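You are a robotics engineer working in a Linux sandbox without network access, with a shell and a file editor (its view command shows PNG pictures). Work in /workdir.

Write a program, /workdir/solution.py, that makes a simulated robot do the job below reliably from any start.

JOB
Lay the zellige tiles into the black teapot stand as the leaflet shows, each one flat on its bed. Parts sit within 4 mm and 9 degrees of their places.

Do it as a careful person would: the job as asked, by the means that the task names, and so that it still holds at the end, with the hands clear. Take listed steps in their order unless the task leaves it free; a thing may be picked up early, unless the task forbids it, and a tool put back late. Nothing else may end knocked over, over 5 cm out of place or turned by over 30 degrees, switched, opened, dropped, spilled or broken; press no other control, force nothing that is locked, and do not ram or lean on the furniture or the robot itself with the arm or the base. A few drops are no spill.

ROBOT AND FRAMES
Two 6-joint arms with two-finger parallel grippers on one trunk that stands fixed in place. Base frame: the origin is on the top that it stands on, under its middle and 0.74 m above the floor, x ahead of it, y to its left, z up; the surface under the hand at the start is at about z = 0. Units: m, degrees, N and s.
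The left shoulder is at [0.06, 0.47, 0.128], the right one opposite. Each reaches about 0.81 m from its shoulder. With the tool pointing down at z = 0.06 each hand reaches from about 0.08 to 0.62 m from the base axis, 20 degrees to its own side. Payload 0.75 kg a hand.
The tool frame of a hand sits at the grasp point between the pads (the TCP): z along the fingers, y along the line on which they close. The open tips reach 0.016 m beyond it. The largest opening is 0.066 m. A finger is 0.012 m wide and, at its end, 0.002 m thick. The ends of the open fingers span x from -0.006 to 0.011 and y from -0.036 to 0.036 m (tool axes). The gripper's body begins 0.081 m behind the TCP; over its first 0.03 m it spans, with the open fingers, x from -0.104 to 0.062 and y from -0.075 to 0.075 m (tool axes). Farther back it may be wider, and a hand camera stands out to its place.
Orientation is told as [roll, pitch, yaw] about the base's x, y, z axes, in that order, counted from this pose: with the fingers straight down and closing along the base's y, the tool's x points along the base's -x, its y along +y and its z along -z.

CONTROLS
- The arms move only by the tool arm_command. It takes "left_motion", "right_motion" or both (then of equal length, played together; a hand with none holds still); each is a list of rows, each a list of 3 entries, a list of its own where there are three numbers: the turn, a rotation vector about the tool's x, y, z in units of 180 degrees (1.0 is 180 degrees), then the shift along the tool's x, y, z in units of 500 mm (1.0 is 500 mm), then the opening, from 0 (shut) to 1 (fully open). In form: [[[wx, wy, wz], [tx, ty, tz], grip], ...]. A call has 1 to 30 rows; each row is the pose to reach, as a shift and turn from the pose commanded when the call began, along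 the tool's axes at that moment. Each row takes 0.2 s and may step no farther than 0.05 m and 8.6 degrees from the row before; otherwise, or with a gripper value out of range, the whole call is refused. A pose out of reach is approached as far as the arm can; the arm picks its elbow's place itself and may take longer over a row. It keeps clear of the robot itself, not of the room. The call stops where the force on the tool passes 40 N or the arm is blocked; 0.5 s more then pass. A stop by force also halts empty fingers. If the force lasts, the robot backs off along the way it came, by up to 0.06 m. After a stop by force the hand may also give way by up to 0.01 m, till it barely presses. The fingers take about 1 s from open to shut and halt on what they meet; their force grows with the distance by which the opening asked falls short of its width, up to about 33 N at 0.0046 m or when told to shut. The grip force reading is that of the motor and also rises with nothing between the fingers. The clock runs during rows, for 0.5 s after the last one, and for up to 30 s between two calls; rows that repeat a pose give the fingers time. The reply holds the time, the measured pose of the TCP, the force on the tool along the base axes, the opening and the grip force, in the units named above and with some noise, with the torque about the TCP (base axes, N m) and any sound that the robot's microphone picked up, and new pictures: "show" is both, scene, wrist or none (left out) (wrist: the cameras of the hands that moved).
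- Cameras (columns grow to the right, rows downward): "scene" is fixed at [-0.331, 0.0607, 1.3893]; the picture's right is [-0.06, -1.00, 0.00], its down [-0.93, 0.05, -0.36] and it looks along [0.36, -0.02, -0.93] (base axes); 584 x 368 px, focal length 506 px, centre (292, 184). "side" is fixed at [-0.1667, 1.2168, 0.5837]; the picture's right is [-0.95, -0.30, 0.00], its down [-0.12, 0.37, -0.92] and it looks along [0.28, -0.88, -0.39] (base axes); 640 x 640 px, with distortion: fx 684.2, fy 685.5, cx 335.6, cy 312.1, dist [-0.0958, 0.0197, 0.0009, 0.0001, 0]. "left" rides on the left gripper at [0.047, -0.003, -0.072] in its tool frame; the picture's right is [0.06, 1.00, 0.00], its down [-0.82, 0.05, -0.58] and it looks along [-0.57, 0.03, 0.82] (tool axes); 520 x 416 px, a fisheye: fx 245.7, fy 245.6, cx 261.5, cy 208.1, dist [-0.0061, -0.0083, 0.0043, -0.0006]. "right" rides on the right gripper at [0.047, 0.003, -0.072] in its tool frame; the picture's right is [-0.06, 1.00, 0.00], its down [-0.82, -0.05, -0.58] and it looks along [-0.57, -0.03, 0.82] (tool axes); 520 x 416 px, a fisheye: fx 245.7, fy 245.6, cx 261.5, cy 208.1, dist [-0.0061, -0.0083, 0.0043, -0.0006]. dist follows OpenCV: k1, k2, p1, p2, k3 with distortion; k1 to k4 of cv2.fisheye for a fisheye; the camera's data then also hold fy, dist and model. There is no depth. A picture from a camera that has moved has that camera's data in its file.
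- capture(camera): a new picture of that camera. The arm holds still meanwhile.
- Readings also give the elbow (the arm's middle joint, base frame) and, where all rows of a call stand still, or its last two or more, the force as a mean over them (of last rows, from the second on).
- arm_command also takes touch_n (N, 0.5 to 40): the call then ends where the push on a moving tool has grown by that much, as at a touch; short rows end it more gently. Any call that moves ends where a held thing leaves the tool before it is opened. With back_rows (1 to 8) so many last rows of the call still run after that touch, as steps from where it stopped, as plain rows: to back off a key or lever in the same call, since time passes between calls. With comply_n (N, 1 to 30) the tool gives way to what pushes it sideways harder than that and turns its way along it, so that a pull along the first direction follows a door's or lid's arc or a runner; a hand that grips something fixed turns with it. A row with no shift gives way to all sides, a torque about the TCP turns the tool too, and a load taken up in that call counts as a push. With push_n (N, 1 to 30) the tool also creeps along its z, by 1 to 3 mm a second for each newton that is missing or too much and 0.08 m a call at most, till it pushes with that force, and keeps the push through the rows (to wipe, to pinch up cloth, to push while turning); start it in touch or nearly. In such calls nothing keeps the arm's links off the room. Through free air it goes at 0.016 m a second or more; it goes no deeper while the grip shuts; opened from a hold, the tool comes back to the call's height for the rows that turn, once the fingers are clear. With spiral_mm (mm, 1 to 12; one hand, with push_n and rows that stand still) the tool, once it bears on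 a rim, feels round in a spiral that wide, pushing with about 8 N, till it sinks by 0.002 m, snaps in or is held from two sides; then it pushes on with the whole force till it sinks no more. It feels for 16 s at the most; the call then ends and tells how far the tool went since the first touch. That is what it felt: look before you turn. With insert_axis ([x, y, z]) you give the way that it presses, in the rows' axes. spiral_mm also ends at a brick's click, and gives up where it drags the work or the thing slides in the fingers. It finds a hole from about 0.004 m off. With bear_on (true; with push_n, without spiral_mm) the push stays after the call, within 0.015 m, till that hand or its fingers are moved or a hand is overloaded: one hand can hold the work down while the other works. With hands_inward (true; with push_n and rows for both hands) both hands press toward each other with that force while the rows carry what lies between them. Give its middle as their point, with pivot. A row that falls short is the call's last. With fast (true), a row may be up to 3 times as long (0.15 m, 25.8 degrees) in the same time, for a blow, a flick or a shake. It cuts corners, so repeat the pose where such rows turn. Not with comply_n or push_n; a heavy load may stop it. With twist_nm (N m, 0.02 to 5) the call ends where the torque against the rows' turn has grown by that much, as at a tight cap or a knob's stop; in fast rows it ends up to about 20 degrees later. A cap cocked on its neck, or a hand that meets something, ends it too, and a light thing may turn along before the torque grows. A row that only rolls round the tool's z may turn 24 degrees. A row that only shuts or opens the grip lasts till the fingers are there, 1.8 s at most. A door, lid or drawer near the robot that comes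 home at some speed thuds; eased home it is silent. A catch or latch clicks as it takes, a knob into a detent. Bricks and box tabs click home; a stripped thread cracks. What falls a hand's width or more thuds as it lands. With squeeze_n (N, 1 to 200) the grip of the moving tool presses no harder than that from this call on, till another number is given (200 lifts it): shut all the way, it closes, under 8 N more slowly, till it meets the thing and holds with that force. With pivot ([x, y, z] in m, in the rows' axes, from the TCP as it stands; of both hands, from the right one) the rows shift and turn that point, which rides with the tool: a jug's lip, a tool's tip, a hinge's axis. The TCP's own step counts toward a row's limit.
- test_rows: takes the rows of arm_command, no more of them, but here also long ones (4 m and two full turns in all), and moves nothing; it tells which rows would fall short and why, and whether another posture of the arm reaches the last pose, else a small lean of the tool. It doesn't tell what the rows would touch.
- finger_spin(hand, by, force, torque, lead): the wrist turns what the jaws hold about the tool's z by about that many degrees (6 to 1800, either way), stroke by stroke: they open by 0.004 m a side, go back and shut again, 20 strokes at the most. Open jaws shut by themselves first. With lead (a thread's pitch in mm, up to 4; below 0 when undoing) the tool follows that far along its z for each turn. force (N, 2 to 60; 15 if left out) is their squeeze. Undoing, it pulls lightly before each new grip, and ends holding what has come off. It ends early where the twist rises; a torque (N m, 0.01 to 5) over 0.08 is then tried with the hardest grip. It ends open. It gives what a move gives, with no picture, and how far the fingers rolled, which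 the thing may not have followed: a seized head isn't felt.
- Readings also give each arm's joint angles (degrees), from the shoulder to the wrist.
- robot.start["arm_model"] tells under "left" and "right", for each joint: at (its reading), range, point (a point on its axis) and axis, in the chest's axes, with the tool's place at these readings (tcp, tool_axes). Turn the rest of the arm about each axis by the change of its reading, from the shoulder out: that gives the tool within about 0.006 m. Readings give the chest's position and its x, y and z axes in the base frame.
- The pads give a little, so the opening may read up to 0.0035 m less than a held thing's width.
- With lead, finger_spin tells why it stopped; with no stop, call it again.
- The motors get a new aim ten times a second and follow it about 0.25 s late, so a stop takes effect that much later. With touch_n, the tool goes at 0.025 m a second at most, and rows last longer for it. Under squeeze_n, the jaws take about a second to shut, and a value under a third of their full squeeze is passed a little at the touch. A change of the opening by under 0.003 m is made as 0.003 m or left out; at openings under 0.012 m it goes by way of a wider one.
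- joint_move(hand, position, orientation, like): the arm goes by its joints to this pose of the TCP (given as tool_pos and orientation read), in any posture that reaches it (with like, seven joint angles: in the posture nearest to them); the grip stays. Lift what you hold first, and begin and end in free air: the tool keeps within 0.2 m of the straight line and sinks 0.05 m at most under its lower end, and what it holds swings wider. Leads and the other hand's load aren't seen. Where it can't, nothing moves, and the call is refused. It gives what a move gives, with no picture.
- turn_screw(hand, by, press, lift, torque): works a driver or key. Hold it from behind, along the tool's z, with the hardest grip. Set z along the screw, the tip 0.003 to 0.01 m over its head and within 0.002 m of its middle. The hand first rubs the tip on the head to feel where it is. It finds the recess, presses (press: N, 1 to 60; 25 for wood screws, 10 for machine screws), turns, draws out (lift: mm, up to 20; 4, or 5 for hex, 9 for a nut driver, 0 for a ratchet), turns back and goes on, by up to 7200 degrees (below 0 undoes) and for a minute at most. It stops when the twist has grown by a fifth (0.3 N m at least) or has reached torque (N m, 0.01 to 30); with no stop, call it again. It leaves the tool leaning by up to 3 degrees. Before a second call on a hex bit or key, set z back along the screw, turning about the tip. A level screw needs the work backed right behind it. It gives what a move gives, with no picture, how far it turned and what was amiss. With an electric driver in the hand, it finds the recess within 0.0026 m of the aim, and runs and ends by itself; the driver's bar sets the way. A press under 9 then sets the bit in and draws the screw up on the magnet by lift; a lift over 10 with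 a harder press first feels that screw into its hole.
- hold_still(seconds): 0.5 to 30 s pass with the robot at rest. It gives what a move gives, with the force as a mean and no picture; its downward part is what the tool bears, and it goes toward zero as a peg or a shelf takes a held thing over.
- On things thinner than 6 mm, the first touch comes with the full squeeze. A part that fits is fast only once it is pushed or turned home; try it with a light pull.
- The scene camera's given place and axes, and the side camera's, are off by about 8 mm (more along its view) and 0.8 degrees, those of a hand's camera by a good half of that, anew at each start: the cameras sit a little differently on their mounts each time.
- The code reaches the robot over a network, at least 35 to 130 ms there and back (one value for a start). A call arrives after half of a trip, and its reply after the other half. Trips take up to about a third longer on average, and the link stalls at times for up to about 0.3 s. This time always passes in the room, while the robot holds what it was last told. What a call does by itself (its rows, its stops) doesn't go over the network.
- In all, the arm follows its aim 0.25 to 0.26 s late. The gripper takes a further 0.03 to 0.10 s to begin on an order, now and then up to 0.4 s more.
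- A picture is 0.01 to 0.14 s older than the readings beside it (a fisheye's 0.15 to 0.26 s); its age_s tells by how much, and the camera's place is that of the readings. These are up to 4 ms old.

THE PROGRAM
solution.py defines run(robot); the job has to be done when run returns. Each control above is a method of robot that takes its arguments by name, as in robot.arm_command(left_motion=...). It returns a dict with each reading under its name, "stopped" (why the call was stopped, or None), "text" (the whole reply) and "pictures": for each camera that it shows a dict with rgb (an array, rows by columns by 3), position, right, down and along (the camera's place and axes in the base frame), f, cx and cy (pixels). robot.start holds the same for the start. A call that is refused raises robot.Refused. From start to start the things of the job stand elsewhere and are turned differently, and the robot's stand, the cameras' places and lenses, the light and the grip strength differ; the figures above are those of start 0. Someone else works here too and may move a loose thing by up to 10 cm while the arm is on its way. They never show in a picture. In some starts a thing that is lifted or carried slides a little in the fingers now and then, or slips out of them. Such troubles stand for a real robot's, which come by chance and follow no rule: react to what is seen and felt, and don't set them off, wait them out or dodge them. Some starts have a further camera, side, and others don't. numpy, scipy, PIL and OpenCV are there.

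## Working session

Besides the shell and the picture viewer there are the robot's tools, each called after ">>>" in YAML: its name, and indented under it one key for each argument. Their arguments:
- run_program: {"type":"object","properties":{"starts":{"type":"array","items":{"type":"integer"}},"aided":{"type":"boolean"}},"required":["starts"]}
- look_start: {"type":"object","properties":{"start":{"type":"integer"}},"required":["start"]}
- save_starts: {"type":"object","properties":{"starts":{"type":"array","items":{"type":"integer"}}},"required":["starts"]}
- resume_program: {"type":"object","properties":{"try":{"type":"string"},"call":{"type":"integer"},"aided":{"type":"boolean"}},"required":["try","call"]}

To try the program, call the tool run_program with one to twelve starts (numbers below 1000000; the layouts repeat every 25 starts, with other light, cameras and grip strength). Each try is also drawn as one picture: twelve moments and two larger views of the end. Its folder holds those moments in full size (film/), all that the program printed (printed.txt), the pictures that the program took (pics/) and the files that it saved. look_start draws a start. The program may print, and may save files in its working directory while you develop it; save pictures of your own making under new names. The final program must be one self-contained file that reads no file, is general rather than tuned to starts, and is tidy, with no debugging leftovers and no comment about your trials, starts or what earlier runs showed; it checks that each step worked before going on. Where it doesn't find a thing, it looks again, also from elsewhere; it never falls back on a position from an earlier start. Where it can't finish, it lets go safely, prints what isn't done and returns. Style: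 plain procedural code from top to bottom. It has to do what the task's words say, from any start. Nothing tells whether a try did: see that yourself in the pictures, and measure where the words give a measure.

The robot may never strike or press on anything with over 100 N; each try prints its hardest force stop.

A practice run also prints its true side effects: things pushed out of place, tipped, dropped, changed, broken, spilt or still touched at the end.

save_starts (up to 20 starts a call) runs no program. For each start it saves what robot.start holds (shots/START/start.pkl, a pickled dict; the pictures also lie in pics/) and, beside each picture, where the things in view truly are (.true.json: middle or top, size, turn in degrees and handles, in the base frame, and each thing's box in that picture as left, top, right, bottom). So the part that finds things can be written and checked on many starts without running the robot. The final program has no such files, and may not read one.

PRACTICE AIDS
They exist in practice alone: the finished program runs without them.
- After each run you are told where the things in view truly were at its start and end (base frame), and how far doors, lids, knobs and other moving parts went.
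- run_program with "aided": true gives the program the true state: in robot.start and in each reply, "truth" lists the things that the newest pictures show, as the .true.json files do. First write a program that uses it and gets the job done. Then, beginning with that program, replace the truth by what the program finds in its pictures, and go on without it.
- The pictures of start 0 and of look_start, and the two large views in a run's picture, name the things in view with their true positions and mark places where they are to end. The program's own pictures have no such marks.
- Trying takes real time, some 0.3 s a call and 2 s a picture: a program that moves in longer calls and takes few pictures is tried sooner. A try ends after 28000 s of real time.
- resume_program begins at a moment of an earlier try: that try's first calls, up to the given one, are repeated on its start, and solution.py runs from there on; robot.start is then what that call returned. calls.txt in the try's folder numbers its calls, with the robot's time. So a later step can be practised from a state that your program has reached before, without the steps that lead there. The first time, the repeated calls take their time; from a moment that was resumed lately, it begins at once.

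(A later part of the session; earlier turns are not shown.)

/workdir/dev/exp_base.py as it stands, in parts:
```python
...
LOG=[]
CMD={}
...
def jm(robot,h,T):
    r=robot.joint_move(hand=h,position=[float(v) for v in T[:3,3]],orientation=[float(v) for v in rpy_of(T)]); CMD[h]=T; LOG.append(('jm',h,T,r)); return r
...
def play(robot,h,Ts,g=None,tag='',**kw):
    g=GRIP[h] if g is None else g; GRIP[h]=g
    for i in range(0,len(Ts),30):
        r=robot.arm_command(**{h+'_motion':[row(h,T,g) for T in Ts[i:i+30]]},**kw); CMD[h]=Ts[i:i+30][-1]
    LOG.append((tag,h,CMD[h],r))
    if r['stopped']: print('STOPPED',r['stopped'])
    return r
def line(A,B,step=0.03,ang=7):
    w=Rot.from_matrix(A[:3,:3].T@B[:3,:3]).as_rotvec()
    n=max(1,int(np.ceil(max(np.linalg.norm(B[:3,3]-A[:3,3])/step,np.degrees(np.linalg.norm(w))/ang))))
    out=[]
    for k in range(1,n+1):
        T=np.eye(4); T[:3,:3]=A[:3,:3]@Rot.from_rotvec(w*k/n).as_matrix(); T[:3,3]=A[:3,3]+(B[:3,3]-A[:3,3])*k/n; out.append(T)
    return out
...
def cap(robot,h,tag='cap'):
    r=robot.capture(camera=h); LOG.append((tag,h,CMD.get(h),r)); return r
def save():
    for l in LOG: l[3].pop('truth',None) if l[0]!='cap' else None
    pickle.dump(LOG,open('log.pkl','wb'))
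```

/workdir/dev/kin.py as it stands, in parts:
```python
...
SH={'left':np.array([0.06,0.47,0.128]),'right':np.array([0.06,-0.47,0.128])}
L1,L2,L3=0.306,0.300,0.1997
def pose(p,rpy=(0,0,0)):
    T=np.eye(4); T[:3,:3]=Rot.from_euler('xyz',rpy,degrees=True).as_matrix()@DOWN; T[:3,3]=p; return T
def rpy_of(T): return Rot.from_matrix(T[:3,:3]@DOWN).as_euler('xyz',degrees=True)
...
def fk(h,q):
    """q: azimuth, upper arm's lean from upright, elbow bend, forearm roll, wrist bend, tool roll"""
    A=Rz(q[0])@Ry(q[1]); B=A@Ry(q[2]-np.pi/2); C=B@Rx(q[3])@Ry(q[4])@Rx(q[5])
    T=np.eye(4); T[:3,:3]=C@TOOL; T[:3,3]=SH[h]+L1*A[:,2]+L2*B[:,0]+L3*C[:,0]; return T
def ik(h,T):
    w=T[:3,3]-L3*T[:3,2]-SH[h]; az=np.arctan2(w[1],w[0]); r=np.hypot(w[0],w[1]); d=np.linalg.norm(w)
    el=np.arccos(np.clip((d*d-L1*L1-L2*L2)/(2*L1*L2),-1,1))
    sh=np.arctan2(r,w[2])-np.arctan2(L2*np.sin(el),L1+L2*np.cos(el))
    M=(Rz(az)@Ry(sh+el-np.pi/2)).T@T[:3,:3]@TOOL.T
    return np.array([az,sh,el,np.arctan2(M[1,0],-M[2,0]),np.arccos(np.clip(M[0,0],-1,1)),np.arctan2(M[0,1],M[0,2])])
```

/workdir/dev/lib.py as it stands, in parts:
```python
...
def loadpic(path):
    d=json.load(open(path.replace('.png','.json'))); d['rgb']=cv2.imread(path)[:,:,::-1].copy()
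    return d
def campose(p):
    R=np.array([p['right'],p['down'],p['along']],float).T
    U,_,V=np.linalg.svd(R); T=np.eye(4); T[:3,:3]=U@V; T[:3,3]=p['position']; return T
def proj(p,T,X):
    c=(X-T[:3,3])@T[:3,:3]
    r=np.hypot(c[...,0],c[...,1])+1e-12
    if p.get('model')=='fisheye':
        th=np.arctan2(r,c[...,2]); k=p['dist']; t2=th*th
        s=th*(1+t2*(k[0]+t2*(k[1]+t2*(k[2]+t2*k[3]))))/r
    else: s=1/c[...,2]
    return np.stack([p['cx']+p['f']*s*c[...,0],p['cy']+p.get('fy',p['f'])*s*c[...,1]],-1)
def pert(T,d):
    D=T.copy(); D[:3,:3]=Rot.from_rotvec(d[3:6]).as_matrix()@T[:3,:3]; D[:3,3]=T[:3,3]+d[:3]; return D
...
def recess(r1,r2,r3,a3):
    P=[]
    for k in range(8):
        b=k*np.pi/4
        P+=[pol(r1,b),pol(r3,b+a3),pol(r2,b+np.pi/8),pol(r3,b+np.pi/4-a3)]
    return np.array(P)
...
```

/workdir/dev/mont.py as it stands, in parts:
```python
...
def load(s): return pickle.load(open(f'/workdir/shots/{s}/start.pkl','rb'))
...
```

```bash
cd /workdir/dev; python3 -c "import matplotlib; print(matplotlib.__version__)"; cat > an1.py <<'E'
from kin import *
import pickle,sys
np.set_printoptions(precision=2,suppress=True,linewidth=200,formatter={'float':lambda v:f'{v:6.2f}'})
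L=pickle.load(open(sys.argv[1]+'/log.pkl','rb'))
q0=None
for tag,h,T,r in L:
    if h+'_tool_pos' not in r: continue
    qc=np.degrees(ik(h,T)); q=np.degrees(ik(h,pose(r[h+'_tool_pos'],r[h+'_orientation'])))
    if tag=='jm': q0=qc
    print(f"{tag:6s}{h[0]} {r['time']:6.1f} {(qc-q0)[0]:5.1f}",q-q0,'err',q-qc,np.array(r[h+'_force']))
E
python3 an1.py ../runs/004_start0
```

```text
jm    r    1.1   0.0 [  0.06   0.49  -0.05  -0.13   0.41  -0.43] err [  0.06   0.49  -0.05  -0.13   0.41  -0.43] [  0.90   0.50   2.30]
still r    2.7   0.0 [  0.01   0.58   0.01  -0.04   0.31  -0.39] err [  0.01   0.58   0.01  -0.04   0.31  -0.39] [ -0.10   0.10   1.70]
still r    5.2   0.0 [  0.03   0.64   0.03  -0.09   0.32  -0.36] err [  0.03   0.64   0.03  -0.09   0.32  -0.36] [ -0.80  -0.70   2.30]
stair r    6.0   0.3 [  0.04   0.63   0.91  -0.01  -0.07   0.04] err [ -0.26   0.33   0.61  -0.31  -0.37  -0.26] [  0.00  -1.20   1.60]
stair r    6.8   0.6 [  0.27   1.06   1.03   0.37   0.61   0.19] err [ -0.33   0.46   0.43  -0.23   0.01  -0.41] [ -1.10  -4.10   1.50]
stair r    7.6   0.9 [  0.45   1.40   1.13   0.90   0.67   0.38] err [ -0.45   0.50   0.23   0.00  -0.23  -0.52] [  1.80   0.60   1.70]
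still r    9.2   0.9 [  0.64   1.48   1.38   0.81   0.74   0.57] err [ -0.26   0.58   0.48  -0.09  -0.16  -0.33] [ -1.60  -5.00  -0.40]
stair r   10.1   1.2 [  1.00   1.67   1.47   0.96   1.08   0.89] err [ -0.20   0.47   0.27  -0.24  -0.12  -0.31] [ -1.50  -2.10   1.70]
stair r   10.9   1.5 [  1.09   1.96   1.68   1.36   1.35   0.98] err [ -0.41   0.46   0.18  -0.14  -0.15  -0.52] [  1.30   0.80   2.10]
stair r   11.7   1.8 [  1.41   2.06   2.23   1.74   1.54   1.19] err [ -0.39   0.26   0.43  -0.06  -0.26  -0.61] [  0.50  -0.50   1.40]
still r   13.2   1.8 [  1.43   2.06   2.31   1.83   1.51   1.19] err [ -0.37   0.26   0.51   0.03  -0.29  -0.61] [  0.50   0.20   1.60]
stair r   14.0   2.1 [  1.80   2.50   2.38   2.01   1.90   1.98] err [ -0.30   0.40   0.28  -0.09  -0.20  -0.12] [  0.20  -1.30   0.90]
stair r   14.8   2.4 [  2.06   2.75   2.72   2.42   2.15   2.22] err [ -0.34   0.35   0.32   0.02  -0.25  -0.18] [  0.40  -0.80   2.10]
stair r   15.6   2.7 [  2.46   2.92   3.16   2.47   2.20   2.54] err [ -0.24   0.22   0.46  -0.23  -0.50  -0.16] [ -0.30   0.30   1.90]
still r   17.2   2.7 [  2.46   3.04   3.22   2.61   2.19   2.51] err [ -0.24   0.34   0.52  -0.09  -0.51  -0.19] [ -0.30  -0.90   1.70]
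stair r   18.0   2.4 [  2.47   3.11   3.14   2.61   2.42   2.50] err [  0.07   0.71   0.74   0.21   0.02   0.10] [ -3.00  -6.70  -0.60]
stair r   18.8   2.1 [  2.37   3.13   3.09   2.33   2.11   2.48] err [  0.27   1.03   0.99   0.23   0.01   0.38] [ -0.90  -2.50  -1.70]
stair r   19.6   1.8 [  2.08   3.11   2.86   1.93   1.75   2.30] err [  0.28   1.31   1.06   0.13  -0.05   0.50] [ -2.00  -2.20  -1.30]
still r   21.2   1.8 [  2.04   3.11   2.64   1.88   1.83   2.28] err [  0.24   1.31   0.84   0.08   0.03   0.48] [ -2.40  -2.50  -2.00]
stair r   22.0   1.5 [  1.86   3.11   2.38   1.52   1.53   1.70] err [  0.36   1.61   0.88   0.02   0.03   0.20] [ -1.00  -1.40  -2.20]
stair r   22.9   1.2 [  1.49   3.11   2.23   1.35   1.07   1.39] err [  0.29   1.91   1.03   0.15  -0.13   0.19] [ -0.20   0.70  -2.50]
stair r   23.7   0.9 [  1.22   3.04   1.85   0.84   0.93   1.24] err [  0.32   2.14   0.95  -0.06   0.03   0.34] [  0.30   2.00  -3.70]
still r   25.2   0.9 [  1.20   3.04   1.59   0.84   0.96   1.24] err [  0.30   2.14   0.69  -0.06   0.06   0.34] [ -0.20   0.60  -3.20]
stair r   26.0   0.6 [  0.88   2.82   1.13   0.72   0.93   0.87] err [  0.28   2.22   0.53   0.12   0.33   0.27] [  1.10   3.10  -1.20]
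stair r   26.8   0.3 [  0.76   2.42   1.13   0.19   0.39   0.88] err [  0.46   2.12   0.83  -0.11   0.09   0.58] [  0.50   2.80  -2.30]
stair r   27.6   0.0 [  0.43   1.81   0.99  -0.06  -0.35   0.62] err [  0.43   1.81   0.99  -0.06  -0.35   0.62] [  2.40   6.80  -1.60]
still r   29.2   0.0 [  0.42   1.74   1.03  -0.10  -0.45   0.62] err [  0.42   1.74   1.03  -0.10  -0.45   0.62] [  3.40   6.50  -1.80]
stair r   30.0  -0.3 [  0.04   1.65   0.60  -0.19  -0.42   0.26] err [  0.34   1.95   0.90   0.11  -0.12   0.56] [  2.90   5.50  -2.10]
stair r   30.9  -0.6 [ -0.33   1.47  -0.11  -0.45  -0.35  -0.17] err [  0.27   2.07   0.49   0.15   0.25   0.43] [  2.20   4.80  -1.50]
stair r   31.7  -0.9 [ -0.58   1.04  -0.25  -0.85  -0.92  -0.36] err [  0.32   1.94   0.65   0.05  -0.02   0.54] [  3.00   5.20  -1.10]
still r   33.3  -0.9 [ -0.65   0.98  -0.23  -0.80  -0.97  -0.44] err [  0.25   1.88   0.67   0.10  -0.07   0.46] [  1.50   4.00  -0.40]
stair r   34.1  -1.2 [ -0.91   0.84  -0.47  -1.16  -1.38  -1.05] err [  0.29   2.04   0.73   0.04  -0.18   0.15] [  1.60   4.80  -1.20]
stair r   34.9  -1.5 [ -1.16   0.41  -0.71  -1.47  -1.57  -1.18] err [  0.34   1.91   0.79   0.03  -0.07   0.32] [  2.10   4.40  -0.40]
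stair r   35.7  -1.8 [ -1.36  -0.01  -0.74  -1.77  -2.01  -1.36] err [  0.44   1.79   1.06   0.03  -0.21   0.44] [  1.60   4.40  -1.50]
still r   37.3  -1.8 [ -1.36  -0.02  -0.78  -1.86  -2.00  -1.35] err [  0.44   1.78   1.02  -0.06  -0.20   0.45] [  2.10   4.30  -1.70]
stair r   38.1  -2.1 [ -1.74  -0.15  -1.02  -2.04  -2.10  -1.73] err [  0.36   1.95   1.08   0.06  -0.00   0.37] [  0.00   1.10  -2.50]
stair r   38.9  -2.4 [ -2.06  -0.35  -1.54  -2.31  -2.26  -2.05] err [  0.34   2.05   0.86   0.09   0.14   0.35] [  1.10   3.10  -2.10]
stair r   39.6  -2.7 [ -2.48  -0.59  -1.90  -2.48  -2.51  -2.50] err [  0.22   2.11   0.80   0.22   0.19   0.20] [  2.00   2.60  -3.00]
still r   41.2  -2.7 [ -2.49  -0.69  -2.04  -2.55  -2.54  -2.52] err [  0.21   2.01   0.66   0.15   0.16   0.18] [  2.60   3.50  -2.20]
stair r   42.0  -2.4 [ -2.50  -0.83  -1.87  -2.44  -2.39  -2.43] err [ -0.10   1.57   0.53  -0.04   0.01  -0.03] [  0.80   1.20  -1.30]
stair r   42.8  -2.1 [ -2.43  -0.93  -1.31  -2.29  -2.51  -2.35] err [ -0.33   1.17   0.79  -0.19  -0.41  -0.25] [  5.20   6.00   1.60]
stair r   43.6  -1.8 [ -2.17  -0.82  -1.20  -1.80  -2.20  -2.23] err [ -0.37   0.98   0.60  -0.00  -0.40  -0.43] [  2.70   3.40   1.60]
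still r   45.2  -1.8 [ -2.11  -0.81  -1.16  -1.86  -2.16  -2.17] err [ -0.31   0.99   0.64  -0.06  -0.36  -0.37] [  3.50   3.60   0.90]
stair r   46.0  -1.5 [ -1.78  -0.94  -0.88  -1.73  -1.76  -1.93] err [ -0.28   0.56   0.62  -0.23  -0.26  -0.43] [  1.20  -0.80   0.90]
stair r   46.8  -1.2 [ -1.55  -0.89  -0.53  -1.25  -1.40  -1.73] err [ -0.35   0.31   0.67  -0.05  -0.20  -0.53] [  1.00   0.80   1.90]
stair r   47.6  -0.9 [ -1.21  -0.56  -0.50  -0.91  -0.97  -1.42] err [ -0.31   0.34   0.40  -0.01  -0.07  -0.52] [  1.30  -0.80   2.30]
still r   49.2  -0.9 [ -1.16  -0.51  -0.49  -0.96  -0.93  -1.46] err [ -0.26   0.39   0.41  -0.06  -0.03  -0.56] [ -0.20  -0.10   0.30]
stair r   50.0  -0.6 [ -0.93  -0.25  -0.17  -0.67  -0.64  -0.75] err [ -0.33   0.35   0.43  -0.07  -0.04  -0.15] [  0.50  -1.60   2.00]
stair r   50.7  -0.3 [ -0.46   0.10  -0.04  -0.66  -0.53  -0.28] err [ -0.16   0.40   0.26  -0.36  -0.23   0.02] [  0.00   1.00   2.00]
stair r   51.5   0.0 [ -0.33   0.35   0.40  -0.20  -0.17  -0.30] err [ -0.33   0.35   0.40  -0.20  -0.17  -0.30] [  0.50   0.80   2.40]
still r   53.1   0.0 [ -0.35   0.34   0.50  -0.12  -0.22  -0.34] err [ -0.35   0.34   0.50  -0.12  -0.22  -0.34] [ -0.60   0.80   2.00]
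jm    r   54.7   0.0 [  0.30   1.03   0.08   0.06  -0.17   0.49] err [  0.30   1.03   0.08   0.06  -0.17   0.49] [  4.90   3.30   1.10]
jm    l   56.4   0.0 [ -0.22   1.05   0.21  -0.10  -0.10  -0.18] err [ -0.22   1.05   0.21  -0.10  -0.10  -0.18] [  4.50  -3.80  -0.50]
still l   58.0   0.0 [ -0.21   1.00   0.34  -0.10  -0.19  -0.17] err [ -0.21   1.00   0.34  -0.10  -0.19  -0.17] [  3.70  -4.20   0.40]
still l   60.5   0.0 [ -0.20   0.95   0.40  -0.10  -0.19  -0.16] err [ -0.20   0.95   0.40  -0.10  -0.19  -0.16] [  3.30  -3.00  -0.10]
stair l   61.3   0.3 [ -0.15   0.91   0.48   0.13   0.17  -0.19] err [ -0.45   0.61   0.18  -0.17  -0.13  -0.49] [  2.50  -2.10   0.50]
stair l   62.1   0.6 [  0.20   0.93   0.59   0.45   0.49  -0.06] err [ -0.40   0.33  -0.01  -0.15  -0.11  -0.66] [  0.60  -1.20   1.30]
stair l   62.9   0.9 [  0.59   1.18   0.84   0.50   0.83   0.83] err [ -0.31   0.28  -0.06  -0.40  -0.07  -0.07] [  0.40  -0.50   2.20]
still l   64.5   0.9 [  0.71   1.23   0.93   0.54   0.85   0.94] err [ -0.19   0.33   0.03  -0.36  -0.05   0.04] [  0.00  -0.90   2.00]
stair l   65.3   1.2 [  0.84   1.31   1.40   1.08   0.99   0.88] err [ -0.36   0.11   0.20  -0.12  -0.21  -0.32] [  0.60  -0.60   1.70]
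stair l   66.1   1.5 [  1.26   1.81   1.52   1.37   1.25   1.21] err [ -0.24   0.31   0.02  -0.13  -0.25  -0.29] [ -0.30  -0.60   2.40]
stair l   66.9   1.8 [  1.67   1.96   2.07   1.52   1.46   1.50] err [ -0.13   0.16   0.27  -0.28  -0.34  -0.30] [  0.00  -1.20   2.70]
still l   68.4   1.8 [  1.67   2.00   2.10   1.55   1.52   1.49] err [ -0.13   0.20   0.30  -0.25  -0.28  -0.31] [  1.00  -0.70   2.40]
stair l   69.2   2.1 [  1.84   2.40   2.28   1.91   1.96   1.88] err [ -0.26   0.30   0.18  -0.19  -0.14  -0.22] [ -1.40  -1.30   1.70]
stair l   70.0   2.4 [  1.93   2.44   2.66   2.29   2.11   1.85] err [ -0.47   0.04   0.26  -0.11  -0.29  -0.55] [  0.80  -1.50   1.90]
stair l   70.8   2.7 [  2.46   2.84   2.81   2.34   2.49   2.32] err [ -0.24   0.14   0.11  -0.36  -0.21  -0.38] [ -0.80  -0.30   2.70]
still l   72.4   2.7 [  2.47   2.81   2.88   2.34   2.45   2.33] err [ -0.23   0.11   0.18  -0.36  -0.25  -0.37] [  0.60  -1.30   1.90]
stair l   73.2   2.4 [  2.43   2.82   2.89   2.34   2.43   2.29] err [  0.03   0.42   0.49  -0.06   0.03  -0.11] [ -1.00   0.60   0.70]
stair l   74.0   2.1 [  2.50   2.83   2.90   2.16   1.95   2.38] err [  0.40   0.73   0.80   0.06  -0.15   0.28] [  0.50   0.60  -1.20]
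stair l   74.8   1.8 [  2.13   2.85   2.64   1.89   1.59   2.08] err [  0.33   1.05   0.84   0.09  -0.21   0.28] [  1.40   0.70  -2.60]
still l   76.4   1.8 [  2.15   2.85   2.59   1.82   1.58   2.23] err [  0.35   1.05   0.79   0.02  -0.22   0.43] [  2.40   0.50  -2.60]
stair l   77.2   1.5 [  1.83   2.58   2.50   1.59   1.48   1.97] err [  0.33   1.08   1.00   0.09  -0.02   0.47] [  0.90   0.00  -3.20]
stair l   78.0   1.2 [  1.62   2.55   1.94   1.21   1.42   1.48] err [  0.42   1.35   0.74   0.01   0.22   0.28] [  1.10  -0.80  -3.60]
stair l   78.8   0.9 [  1.13   2.15   1.71   1.12   1.05   1.09] err [  0.23   1.25   0.81   0.22   0.15   0.19] [  1.60  -0.90  -1.90]
still l   80.3   0.9 [  1.12   2.03   1.72   0.90   0.92   1.06] err [  0.22   1.13   0.82   0.00   0.02   0.16] [  1.90   0.00  -3.60]
stair l   81.1   0.6 [  1.01   1.89   1.38   0.63   0.87   1.13] err [  0.41   1.29   0.78   0.03   0.27   0.53] [  0.30   0.10  -3.50]
stair l   81.9   0.3 [  0.48   1.41   1.34   0.52   0.25   0.61] err [  0.18   1.11   1.04   0.22  -0.05   0.31] [  0.80  -0.10  -2.80]
stair l   82.7  -0.0 [  0.31   1.22   0.78   0.18   0.19   0.15] err [  0.31   1.22   0.78   0.18   0.19   0.15] [  1.50   0.00  -2.40]
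still l   84.3  -0.0 [  0.23   1.18   0.74   0.24   0.20  -0.04] err [  0.23   1.18   0.74   0.24   0.20  -0.04] [  0.90  -0.60  -2.70]
stair l   85.1  -0.3 [  0.12   0.90   0.63  -0.35  -0.04  -0.04] err [  0.42   1.20   0.93  -0.05   0.26   0.26] [  1.30   0.00  -3.10]
stair l   85.9  -0.6 [ -0.49   0.42   0.51  -0.58  -0.70  -0.56] err [  0.11   1.02   1.11   0.02  -0.10   0.04] [  1.40   0.60  -1.80]
stair l   86.7  -0.9 [ -0.64   0.43  -0.18  -0.76  -0.64  -0.64] err [  0.26   1.33   0.72   0.14   0.26   0.26] [  0.90  -0.10  -3.50]
still l   88.3  -0.9 [ -0.66   0.39  -0.20  -0.79  -0.72  -0.66] err [  0.24   1.29   0.70   0.11   0.18   0.24] [  1.40  -0.60  -2.10]
stair l   89.1  -1.2 [ -1.08   0.06  -0.33  -1.03  -1.30  -0.87] err [  0.12   1.26   0.87   0.17  -0.10   0.33] [  0.60   0.60  -3.00]
stair l   89.8  -1.5 [ -1.27  -0.19  -0.56  -1.44  -1.64  -1.49] err [  0.23   1.31   0.94   0.06  -0.14   0.01] [  0.10   0.10  -3.00]
stair l   90.6  -1.8 [ -1.46  -0.41  -1.12  -1.86  -1.65  -1.61] err [  0.34   1.39   0.68  -0.06   0.15   0.19] [  1.00   0.60  -3.70]
still l   92.2  -1.8 [ -1.44  -0.41  -1.22  -1.94  -1.62  -1.56] err [  0.36   1.39   0.58  -0.14   0.18   0.24] [  0.70   0.70  -2.90]
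stair l   93.0  -2.1 [ -1.85  -0.96  -1.26  -2.01  -2.24  -1.90] err [  0.25   1.14   0.84   0.09  -0.14   0.20] [  1.90  -0.20  -2.20]
stair l   93.8  -2.4 [ -2.06  -1.20  -1.52  -2.34  -2.15  -2.18] err [  0.34   1.20   0.88   0.06   0.25   0.22] [ -0.10   0.00  -3.80]
stair l   94.6  -2.7 [ -2.30  -1.59  -1.74  -2.53  -2.58  -2.30] err [  0.40   1.11   0.96   0.17   0.12   0.40] [  1.30   1.60  -3.20]
still l   96.2  -2.7 [ -2.39  -1.63  -1.85  -2.54  -2.57  -2.38] err [  0.31   1.07   0.85   0.16   0.13   0.32] [  2.00   0.60  -1.80]
stair l   97.0  -2.4 [ -2.35  -1.65  -1.83  -2.43  -2.37  -2.39] err [  0.05   0.75   0.57  -0.03   0.03   0.01] [  0.90  -0.50  -0.90]
stair l   97.8  -2.1 [ -2.40  -1.62  -1.91  -2.16  -2.00  -2.48] err [ -0.30   0.48   0.19  -0.06   0.10  -0.38] [  2.10  -2.80   0.70]
stair l   98.5  -1.8 [ -2.05  -1.63  -1.68  -1.96  -1.67  -2.22] err [ -0.25   0.17   0.12  -0.16   0.13  -0.42] [  0.10  -1.40   2.00]
still l  100.1  -1.8 [ -2.01  -1.52  -1.63  -1.96  -1.67  -2.09] err [ -0.21   0.28   0.17  -0.16   0.13  -0.29] [ -1.00  -1.30   2.20]
stair l  100.9  -1.5 [ -1.94  -1.27  -1.37  -1.56  -1.52  -2.19] err [ -0.44   0.23   0.13  -0.06  -0.02  -0.69] [  0.40  -1.30   2.70]
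stair l  101.7  -1.2 [ -1.55  -1.14  -0.85  -1.30  -1.55  -1.50] err [ -0.35   0.06   0.35  -0.10  -0.35  -0.30] [ -0.90  -0.80   1.50]
stair l  102.5  -0.9 [ -0.93  -0.75  -0.72  -1.19  -1.08  -0.85] err [ -0.03   0.15   0.18  -0.29  -0.18   0.05] [ -0.40  -0.80   2.20]
still l  104.1  -0.9 [ -0.96  -0.76  -0.66  -1.10  -1.08  -0.92] err [ -0.06   0.14   0.24  -0.20  -0.18  -0.02] [  0.60  -1.30   1.10]
stair l  104.9  -0.6 [ -0.88  -0.48  -0.25  -0.73  -0.88  -0.89] err [ -0.28   0.12   0.35  -0.13  -0.28  -0.29] [ -1.10   0.00   1.40]
stair l  105.8  -0.3 [ -0.67  -0.13   0.03  -0.27  -0.58  -0.66] err [ -0.37   0.17   0.33   0.03  -0.28  -0.36] [ -0.50  -0.10   0.80]
stair l  106.6  -0.0 [ -0.37   0.07   0.24   0.00  -0.31  -0.37] err [ -0.37   0.07   0.24  -0.00  -0.31  -0.37] [ -0.10  -0.70   3.10]
still l  108.1  -0.0 [ -0.22   0.19   0.34   0.05  -0.25  -0.24] err [ -0.22   0.19   0.34   0.05  -0.25  -0.24] [ -0.80  -1.00   1.40]Traceback (most recent call last):
  File "<string>", line 1, in <module>
    import matplotlib; print(matplotlib.__version__)
    ^^^^^^^^^^^^^^^^^
ModuleNotFoundError: No module named 'matplotlib'
```

```bash
cd /workdir/dev; cat > rect.py <<'E'
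from lib import *
# rectified views of the stand on the plane of its top
D={'016':([2.3,0.9,9.1],[1.96,0.11,3.4]),'018':([1.5,2.2,7.6],[2.13,0.15,3.39]),'020':([3.2,-0.2,5.2],[3.38,-0.5,2.58])}
out=[]
for n in ('018','020'):
    p=loadpic(f'/workdir/runs/003_start0/pics/{n}_right.png')
    T=pert(campose(p),np.r_[np.array(D[n][0])/1000,np.radians(D[n][1])])
    s=0.000125
    xs=np.arange(-0.108,0.0,s); ys=np.arange(-0.108,0.108,s)
    X=np.stack(np.broadcast_arrays(xs[:,None]+0.285,ys[None,:],0.026),-1)
    uv=proj(p,T,X).astype(np.float32)
    im=cv2.remap(p['rgb'][:,:,::-1],uv[...,0],uv[...,1],cv2.INTER_CUBIC); im=(255*(im/255.)**.6).astype(np.uint8)
    for P,c in ((recess(0.0911,0.0738,0.0628,np.pi/16),(0,0,255)),):
        cv2.polylines(im,[np.round((P[:,::-1]+0.108)/s).astype(np.int32)],True,c,1)
    out.append(im[:700])
cv2.imwrite('v.png',np.vstack(out))
E
python3 rect.py
```

```text
(no output)
```

View /workdir/dev/v.png

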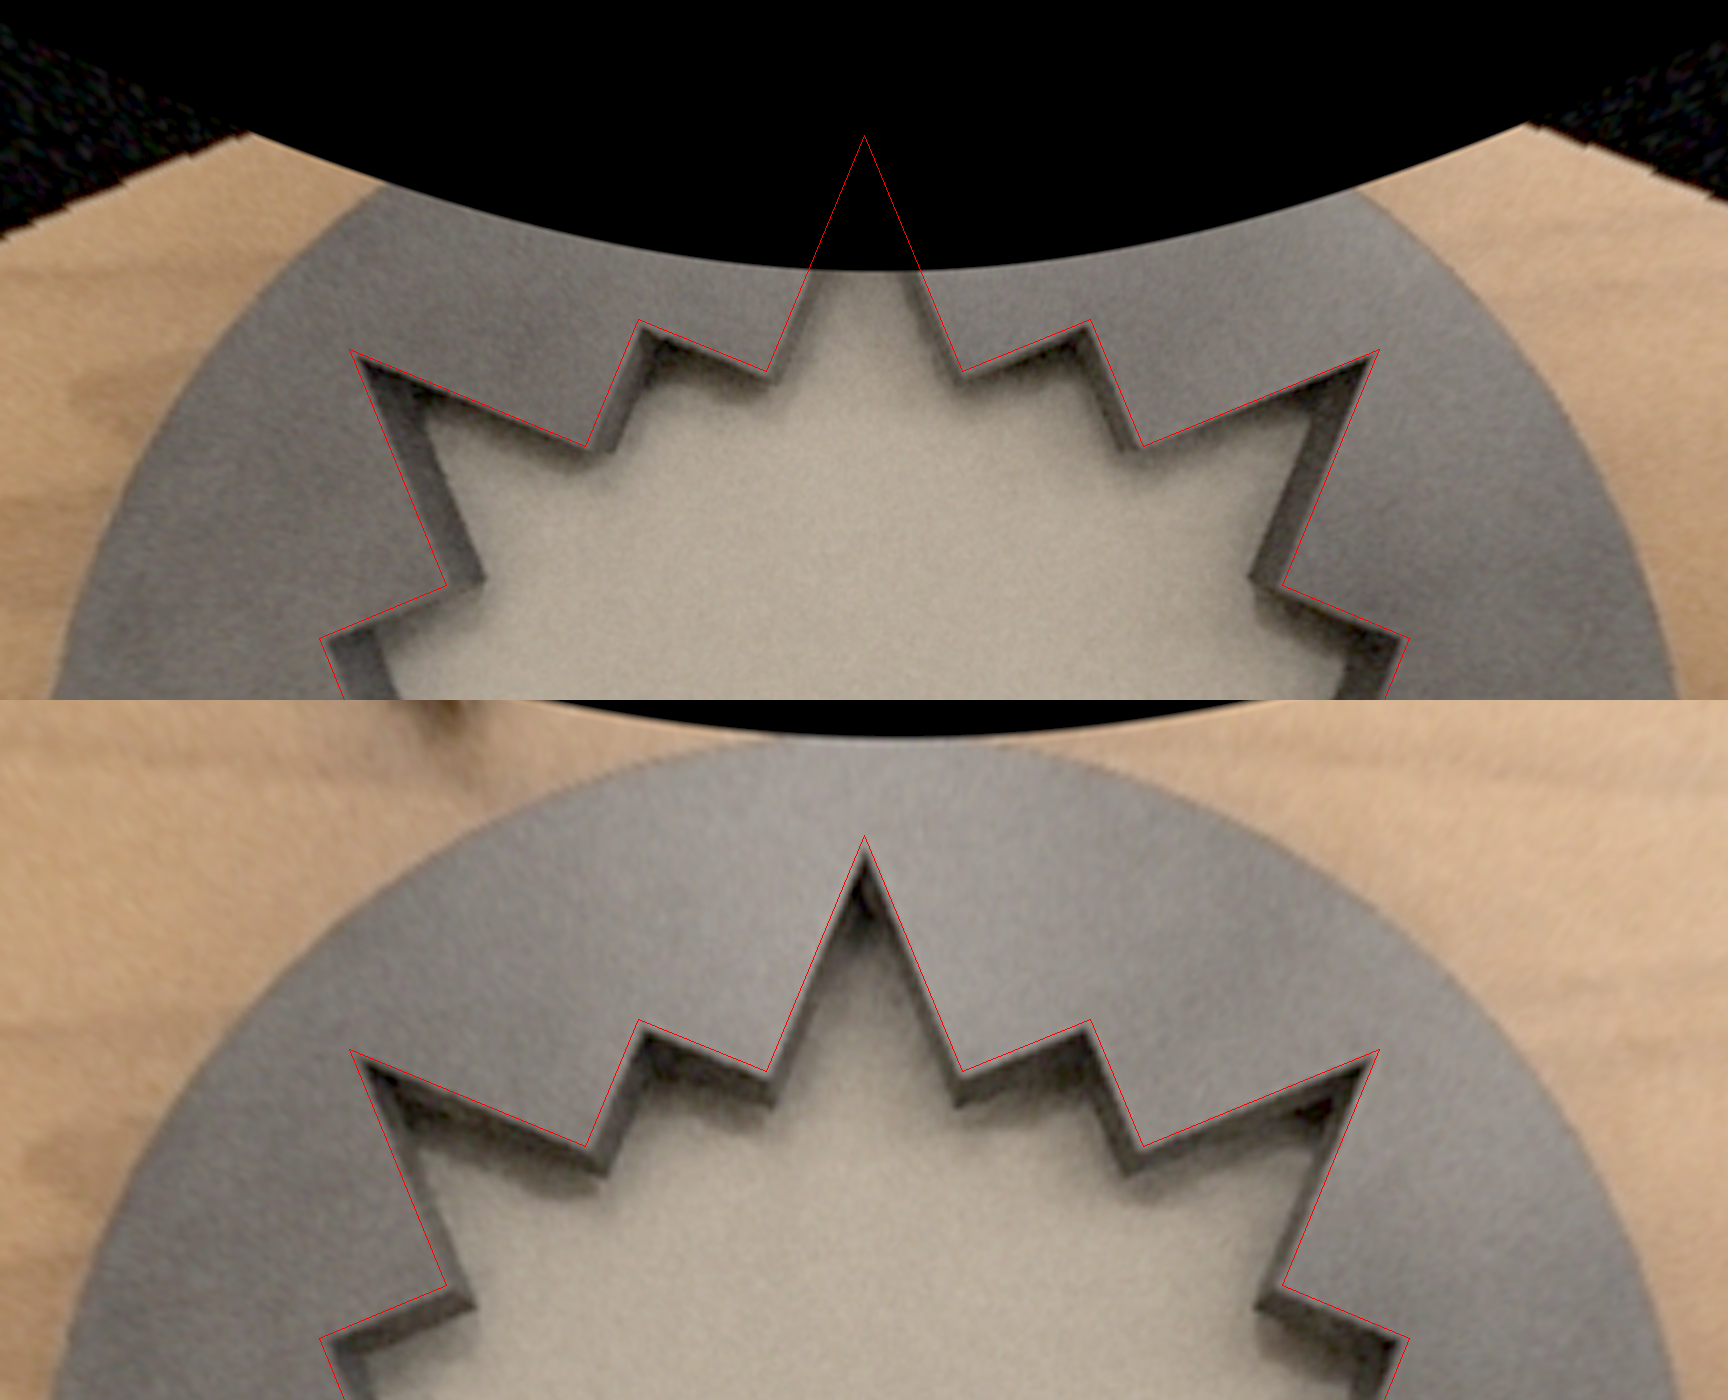

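```bash
cd /workdir; cat > dev/e2.py <<'E'
def jline(h,qa,qb):
    n=max(1,int(np.ceil(np.abs(qb-qa).max()/np.radians(3.5))))
    return [fk(h,qa+(qb-qa)*k/n) for k in range(1,n+1)]
def go(robot,h,T,tag,g=None):
    qa,qb=ik(h,CMD[h]),ik(h,T)
    n=max(1,int(np.ceil(max(np.abs(qb-qa)[:5].max()/np.radians(3.),abs(qb-qa)[5]/np.radians(5.5)))))
    Ts=[fk(h,qa+(qb-qa)*k/n) for k in range(1,n+1)]
    for U,k in zip(Ts,range(1,n+1)): U[:3,3]=CMD[h][:3,3]+(T[:3,3]-CMD[h][:3,3])*k/n
    play(robot,h,Ts+[T,T],g=g,tag='move')
    return play(robot,h,[T],tag=tag,show='wrist')
def reach(h,T,m=0.595):
    return np.linalg.norm(T[:3,3]-L3*T[:3,2]-SH[h])<m and abs(ik(h,T)[5])<np.radians(168)
def run(robot):
    t0=time.time()
    rng=np.random.default_rng(0)
    tr=robot.start['truth']; st=np.array([t for t in tr if t['name']=='teapot stand'][0]['centre'])
    park={'left':[0.33,0.40,0.22],'right':[0.33,-0.40,0.22]}
    for h in park: jm(robot,h,pose(park[h]))
    cap(robot,'scene')
    for h in ('right','left'):
        for g in (1.0,0.75,0.5,0.3,0.0,0.3,1.0):
            play(robot,h,[CMD[h]]*6,g=g,tag='finger',show='wrist')
        az=np.degrees(ik(h,pose(st))[0]); n=0
        for y in np.r_[np.linspace(-160,160,14),rng.uniform(-100,100,8)]:
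            for _ in range(100):
                yaw=az+y; b=rng.uniform(-0.01,0.05)
                P=[st[0]+b*np.cos(np.radians(yaw))+rng.uniform(-.03,.03),st[1]+b*np.sin(np.radians(yaw))+rng.uniform(-.03,.03),rng.uniform(0.085,0.14)]
                T=pose(P,[0,0,yaw]); T[:3,:3]=T[:3,:3]@Rot.from_rotvec(np.radians([rng.uniform(-6,6),rng.uniform(-12,6),0])).as_matrix()
                if reach(h,T): break
            else: continue
            go(robot,h,T,'stand')
        print(time.time()-t0)
        for t in tr[1:]:
            c=t['centre']
            if c[1]*SH[h][1]<0 or c[0]<0.1 or c[0]>0.44: continue
            for y in (-50,50):
                az=np.degrees(ik(h,pose(c))[0])
                T=pose([c[0],c[1],0.075],[0,0,az+y])
                if reach(h,T) and np.linalg.norm(np.array(c[:2])-SH[h][:2])>0.2:
                    play(robot,h,line(CMD[h],pose(list(CMD[h][:2,3])+[0.10],rpy_of(CMD[h]))))
                    go(robot,h,T,'tile')
        play(robot,h,line(CMD[h],pose(list(CMD[h][:2,3])+[0.13],rpy_of(CMD[h]))))
        jm(robot,h,pose(park[h]))
    print(time.time()-t0)
    LOG.append(('truth',None,None,{'t':tr}))
    save()
E
cat dev/kin.py dev/exp_base.py dev/e2.py > solution.py
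```

```text
(no output)
```

>>> run_program:
  starts: [0,2]
  aided: true

```text
start 0: the program ran to its end; ended at 344 s after 178 calls; force stops 0; side effects: none; picture: runs/005_start0/film.png
truly, at the start (base frame, m): teapot stand middle [0.285, 0.0, 0.013], turned -90.0 degrees; star tile middle [0.438, -0.078, 0.008], turned -84.0 degrees; petal tile middle [0.34, 0.157, 0.008], turned 12.0 degrees; diamond tile middle [0.329, 0.442, 0.008], turned -155.0 degrees; diamond tile middle [0.04, 0.104, 0.008], turned 96.0 degrees; petal tile middle [0.236, 0.194, 0.008], turned 142.0 degrees; diamond tile middle [0.433, -0.165, 0.008], turned 39.0 degrees; diamond tile middle [0.351, -0.266, 0.008], turned 125.0 degrees; diamond tile middle [0.476, 0.373, 0.008], turned -34.0 degrees; petal tile middle [0.294, -0.392, 0.008], turned 74.0 degrees; diamond tile middle [0.429, 0.135, 0.008], turned -133.0 degrees; petal tile middle [0.404, 0.241, 0.008], turned 132.0 degrees; diamond tile middle [0.138, -0.065, 0.008], turned 19.0 degrees; diamond tile middle [0.387, -0.335, 0.008], turned 129.0 degrees; petal tile middle [0.162, -0.373, 0.008], turned -113.0 degrees; petal tile middle [0.152, -0.313, 0.008], turned -15.0 degrees
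truly, at the end (base frame, m): teapot stand middle [0.285, 0.0, 0.013], turned -90.0 degrees; star tile middle [0.438, -0.078, 0.008], turned -84.0 degrees; petal tile middle [0.34, 0.157, 0.008], turned 12.0 degrees; diamond tile middle [0.329, 0.442, 0.008], turned -155.0 degrees; diamond tile middle [0.04, 0.104, 0.008], turned 96.0 degrees; petal tile middle [0.236, 0.194, 0.008], turned 142.0 degrees; diamond tile middle [0.433, -0.165, 0.008], turned 39.0 degrees; diamond tile middle [0.351, -0.266, 0.008], turned 125.0 degrees; diamond tile middle [0.476, 0.373, 0.008], turned -34.0 degrees; petal tile middle [0.294, -0.392, 0.008], turned 74.0 degrees; diamond tile middle [0.429, 0.135, 0.008], turned -133.0 degrees; petal tile middle [0.404, 0.241, 0.008], turned 132.0 degrees; diamond tile middle [0.138, -0.065, 0.008], turned 19.0 degrees; diamond tile middle [0.387, -0.335, 0.008], turned 129.0 degrees; petal tile middle [0.162, -0.373, 0.008], turned -113.0 degrees; petal tile middle [0.152, -0.313, 0.008], turned -15.0 degrees
44.83687925338745
116.20633292198181
138.94844007492065

start 2: the program ran to its end; ended at 366 s after 190 calls; force stops 0; side effects: none; picture: runs/005_start2/film.png
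truly, at the start (base frame, m): teapot stand middle [0.285, 0.0, 0.013], turned -90.0 degrees; star tile middle [0.276, -0.221, 0.008], turned 91.0 degrees; petal tile middle [0.298, 0.162, 0.008], turned 24.0 degrees; diamond tile middle [0.168, -0.141, 0.008], turned -8.0 degrees; diamond tile middle [0.199, 0.322, 0.008], turned -31.0 degrees; petal tile middle [0.179, 0.145, 0.008], turned 50.0 degrees; diamond tile middle [0.432, -0.436, 0.008], turned -158.0 degrees; diamond tile middle [0.228, -0.33, 0.008], turned -127.0 degrees; diamond tile middle [0.338, 0.364, 0.008], turned 74.0 degrees; petal tile middle [0.092, -0.102, 0.008], turned -69.0 degrees; diamond tile middle [0.432, -0.007, 0.008], turned -132.0 degrees; petal tile middle [0.16, 0.241, 0.008], turned -154.0 degrees; diamond tile middle [0.388, -0.206, 0.008], turned -68.0 degrees; diamond tile middle [0.294, -0.348, 0.008], turned -113.0 degrees; petal tile middle [0.354, -0.135, 0.008], turned -16.0 degrees; petal tile middle [0.323, -0.505, 0.008], turned -150.0 degrees
truly, at the end (base frame, m): teapot stand middle [0.285, 0.0, 0.013], turned -90.0 degrees; star tile middle [0.276, -0.221, 0.008], turned 91.0 degrees; petal tile middle [0.298, 0.162, 0.008], turned 24.0 degrees; diamond tile middle [0.168, -0.141, 0.008], turned -8.0 degrees; diamond tile middle [0.199, 0.322, 0.008], turned -31.0 degrees; petal tile middle [0.179, 0.145, 0.008], turned 50.0 degrees; diamond tile middle [0.432, -0.436, 0.008], turned -158.0 degrees; diamond tile middle [0.228, -0.33, 0.008], turned -127.0 degrees; diamond tile middle [0.338, 0.364, 0.008], turned 74.0 degrees; petal tile middle [0.092, -0.102, 0.008], turned -69.0 degrees; diamond tile middle [0.432, -0.007, 0.008], turned -132.0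 degrees; petal tile middle [0.16, 0.241, 0.008], turned -154.0 degrees; diamond tile middle [0.388, -0.206, 0.008], turned -68.0 degrees; diamond tile middle [0.294, -0.348, 0.008], turned -113.0 degrees; petal tile middle [0.354, -0.135, 0.008], turned -16.0 degrees; petal tile middle [0.323, -0.505, 0.008], turned -150.0 degrees
44.40940570831299
122.47003173828125
145.4677872657776
```

```bash
cd /workdir/dev; cat > an2.py <<'E'
from lib import *
from kin import *
ims=[]
for s in (0,2):
    L=pickle.load(open(f'../runs/005_start{s}/log.pkl','rb'))
    for tag,h,T,r in L:
        if tag=='finger':
            p=r['pictures'][h]; M=np.linalg.inv(pose(r[h+'_tool_pos'],r[h+'_orientation']))@campose(p)
            print(s,h,r[h+'_grip_width'],r[h+'_grasp_force'],np.round(M[:3,3],4),np.round(M[:3,:3].T.ravel(),3))
            ims.append(p['rgb'][:,:,::-1])
sel=[0,2,3,4,7,9,10,11,14,16,17,18,21,23,24,25]
im=np.vstack([np.hstack([ims[i][40:] for i in sel[k:k+4]]) for k in range(0,16,4)])
cv2.imwrite('v.png',(255*(im/255.)**.7).astype(np.uint8))
E
python3 an2.py
```

```text
0 right 0.066 0.1 [ 0.0481  0.0019 -0.0707] [-0.058  0.998  0.    -0.817 -0.047 -0.575 -0.574 -0.033  0.818]
0 right 0.0502 0.1 [ 0.048   0.002  -0.0706] [-0.059  0.998 -0.001 -0.817 -0.048 -0.575 -0.574 -0.033  0.818]
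0 right 0.033 0.1 [ 0.0477  0.002  -0.0707] [-0.058  0.998 -0.001 -0.817 -0.048 -0.575 -0.574 -0.033  0.818]
0 right 0.0201 0.1 [ 0.0478  0.0021 -0.0708] [-0.057  0.998  0.    -0.817 -0.047 -0.574 -0.574 -0.033  0.819]
0 right 0.0 25.8 [ 0.0475  0.0021 -0.0707] [-0.059  0.998 -0.    -0.817 -0.048 -0.574 -0.573 -0.033  0.819]
0 right 0.0201 0.1 [ 0.0477  0.0019 -0.0707] [-0.058  0.998 -0.001 -0.816 -0.048 -0.576 -0.575 -0.033  0.818]
0 right 0.0653 0.0 [ 0.0478  0.0022 -0.0707] [-0.058  0.998 -0.    -0.817 -0.048 -0.575 -0.574 -0.033  0.818]
0 left 0.066 0.0 [ 0.0479 -0.0029 -0.0725] [ 0.061  0.998  0.001 -0.817  0.051 -0.575 -0.573  0.035  0.818]
0 left 0.0502 0.0 [ 0.0479 -0.003  -0.0724] [ 0.061  0.998 -0.001 -0.817  0.05  -0.575 -0.574  0.036  0.818]
0 left 0.033 0.1 [ 0.0479 -0.0029 -0.0724] [ 0.061  0.998  0.    -0.816  0.051 -0.576 -0.574  0.035  0.818]
0 left 0.0201 0.1 [ 0.0479 -0.003  -0.0725] [ 0.061  0.998  0.001 -0.817  0.051 -0.575 -0.573  0.035  0.818]
0 left 0.0 25.5 [ 0.0479 -0.0031 -0.0725] [ 0.061  0.998 -0.001 -0.817  0.05  -0.575 -0.574  0.036  0.818]
0 left 0.0201 0.0 [ 0.048  -0.003  -0.0724] [ 0.061  0.998  0.    -0.816  0.05  -0.576 -0.574  0.035  0.818]
0 left 0.066 0.0 [ 0.0479 -0.003  -0.0725] [ 0.061  0.998 -0.    -0.817  0.05  -0.575 -0.574  0.035  0.818]
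2 right 0.066 0.1 [ 0.0468  0.0033 -0.0705] [-0.059  0.998 -0.001 -0.817 -0.048 -0.575 -0.574 -0.033  0.818]
2 right 0.05 0.2 [ 0.0468  0.0032 -0.0705] [-0.058  0.998 -0.001 -0.817 -0.048 -0.575 -0.574 -0.033  0.818]
2 right 0.033 0.0 [ 0.0468  0.0033 -0.0705] [-0.058  0.998 -0.001 -0.817 -0.048 -0.575 -0.574 -0.033  0.818]
2 right 0.0201 0.1 [ 0.0466  0.0034 -0.0704] [-0.058  0.998 -0.001 -0.817 -0.048 -0.575 -0.574 -0.033  0.818]
2 right 0.0 25.8 [ 0.0466  0.0034 -0.0704] [-0.058  0.998 -0.001 -0.817 -0.048 -0.575 -0.574 -0.033  0.819]
2 right 0.0201 0.1 [ 0.0466  0.0034 -0.0704] [-0.058  0.998 -0.001 -0.817 -0.048 -0.575 -0.574 -0.033  0.818]
2 right 0.0653 0.0 [ 0.0466  0.0034 -0.0703] [-0.058  0.998 -0.001 -0.817 -0.048 -0.575 -0.574 -0.033  0.818]
2 left 0.066 0.1 [ 0.047  -0.0036 -0.0727] [ 0.061  0.998 -0.001 -0.817  0.049 -0.575 -0.574  0.036  0.818]
2 left 0.05 0.0 [ 0.047  -0.0036 -0.0726] [ 0.061  0.998 -0.001 -0.817  0.049 -0.575 -0.574  0.036  0.818]
2 left 0.033 0.1 [ 0.047  -0.0036 -0.0727] [ 0.061  0.998 -0.001 -0.817  0.049 -0.575 -0.574  0.036  0.818]
2 left 0.0201 0.1 [ 0.047  -0.0036 -0.0726] [ 0.061  0.998 -0.001 -0.817  0.049 -0.575 -0.574  0.036  0.818]
2 left 0.0 25.5 [ 0.047  -0.0036 -0.0727] [ 0.061  0.998 -0.001 -0.817  0.049 -0.575 -0.574  0.036  0.818]
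2 left 0.0201 0.0 [ 0.047  -0.0036 -0.0726] [ 0.061  0.998 -0.001 -0.817  0.049 -0.575 -0.574  0.036  0.818]
2 left 0.0653 0.1 [ 0.047  -0.0036 -0.0726] [ 0.061  0.998 -0.001 -0.816  0.049 -0.575 -0.574  0.036  0.818]
```

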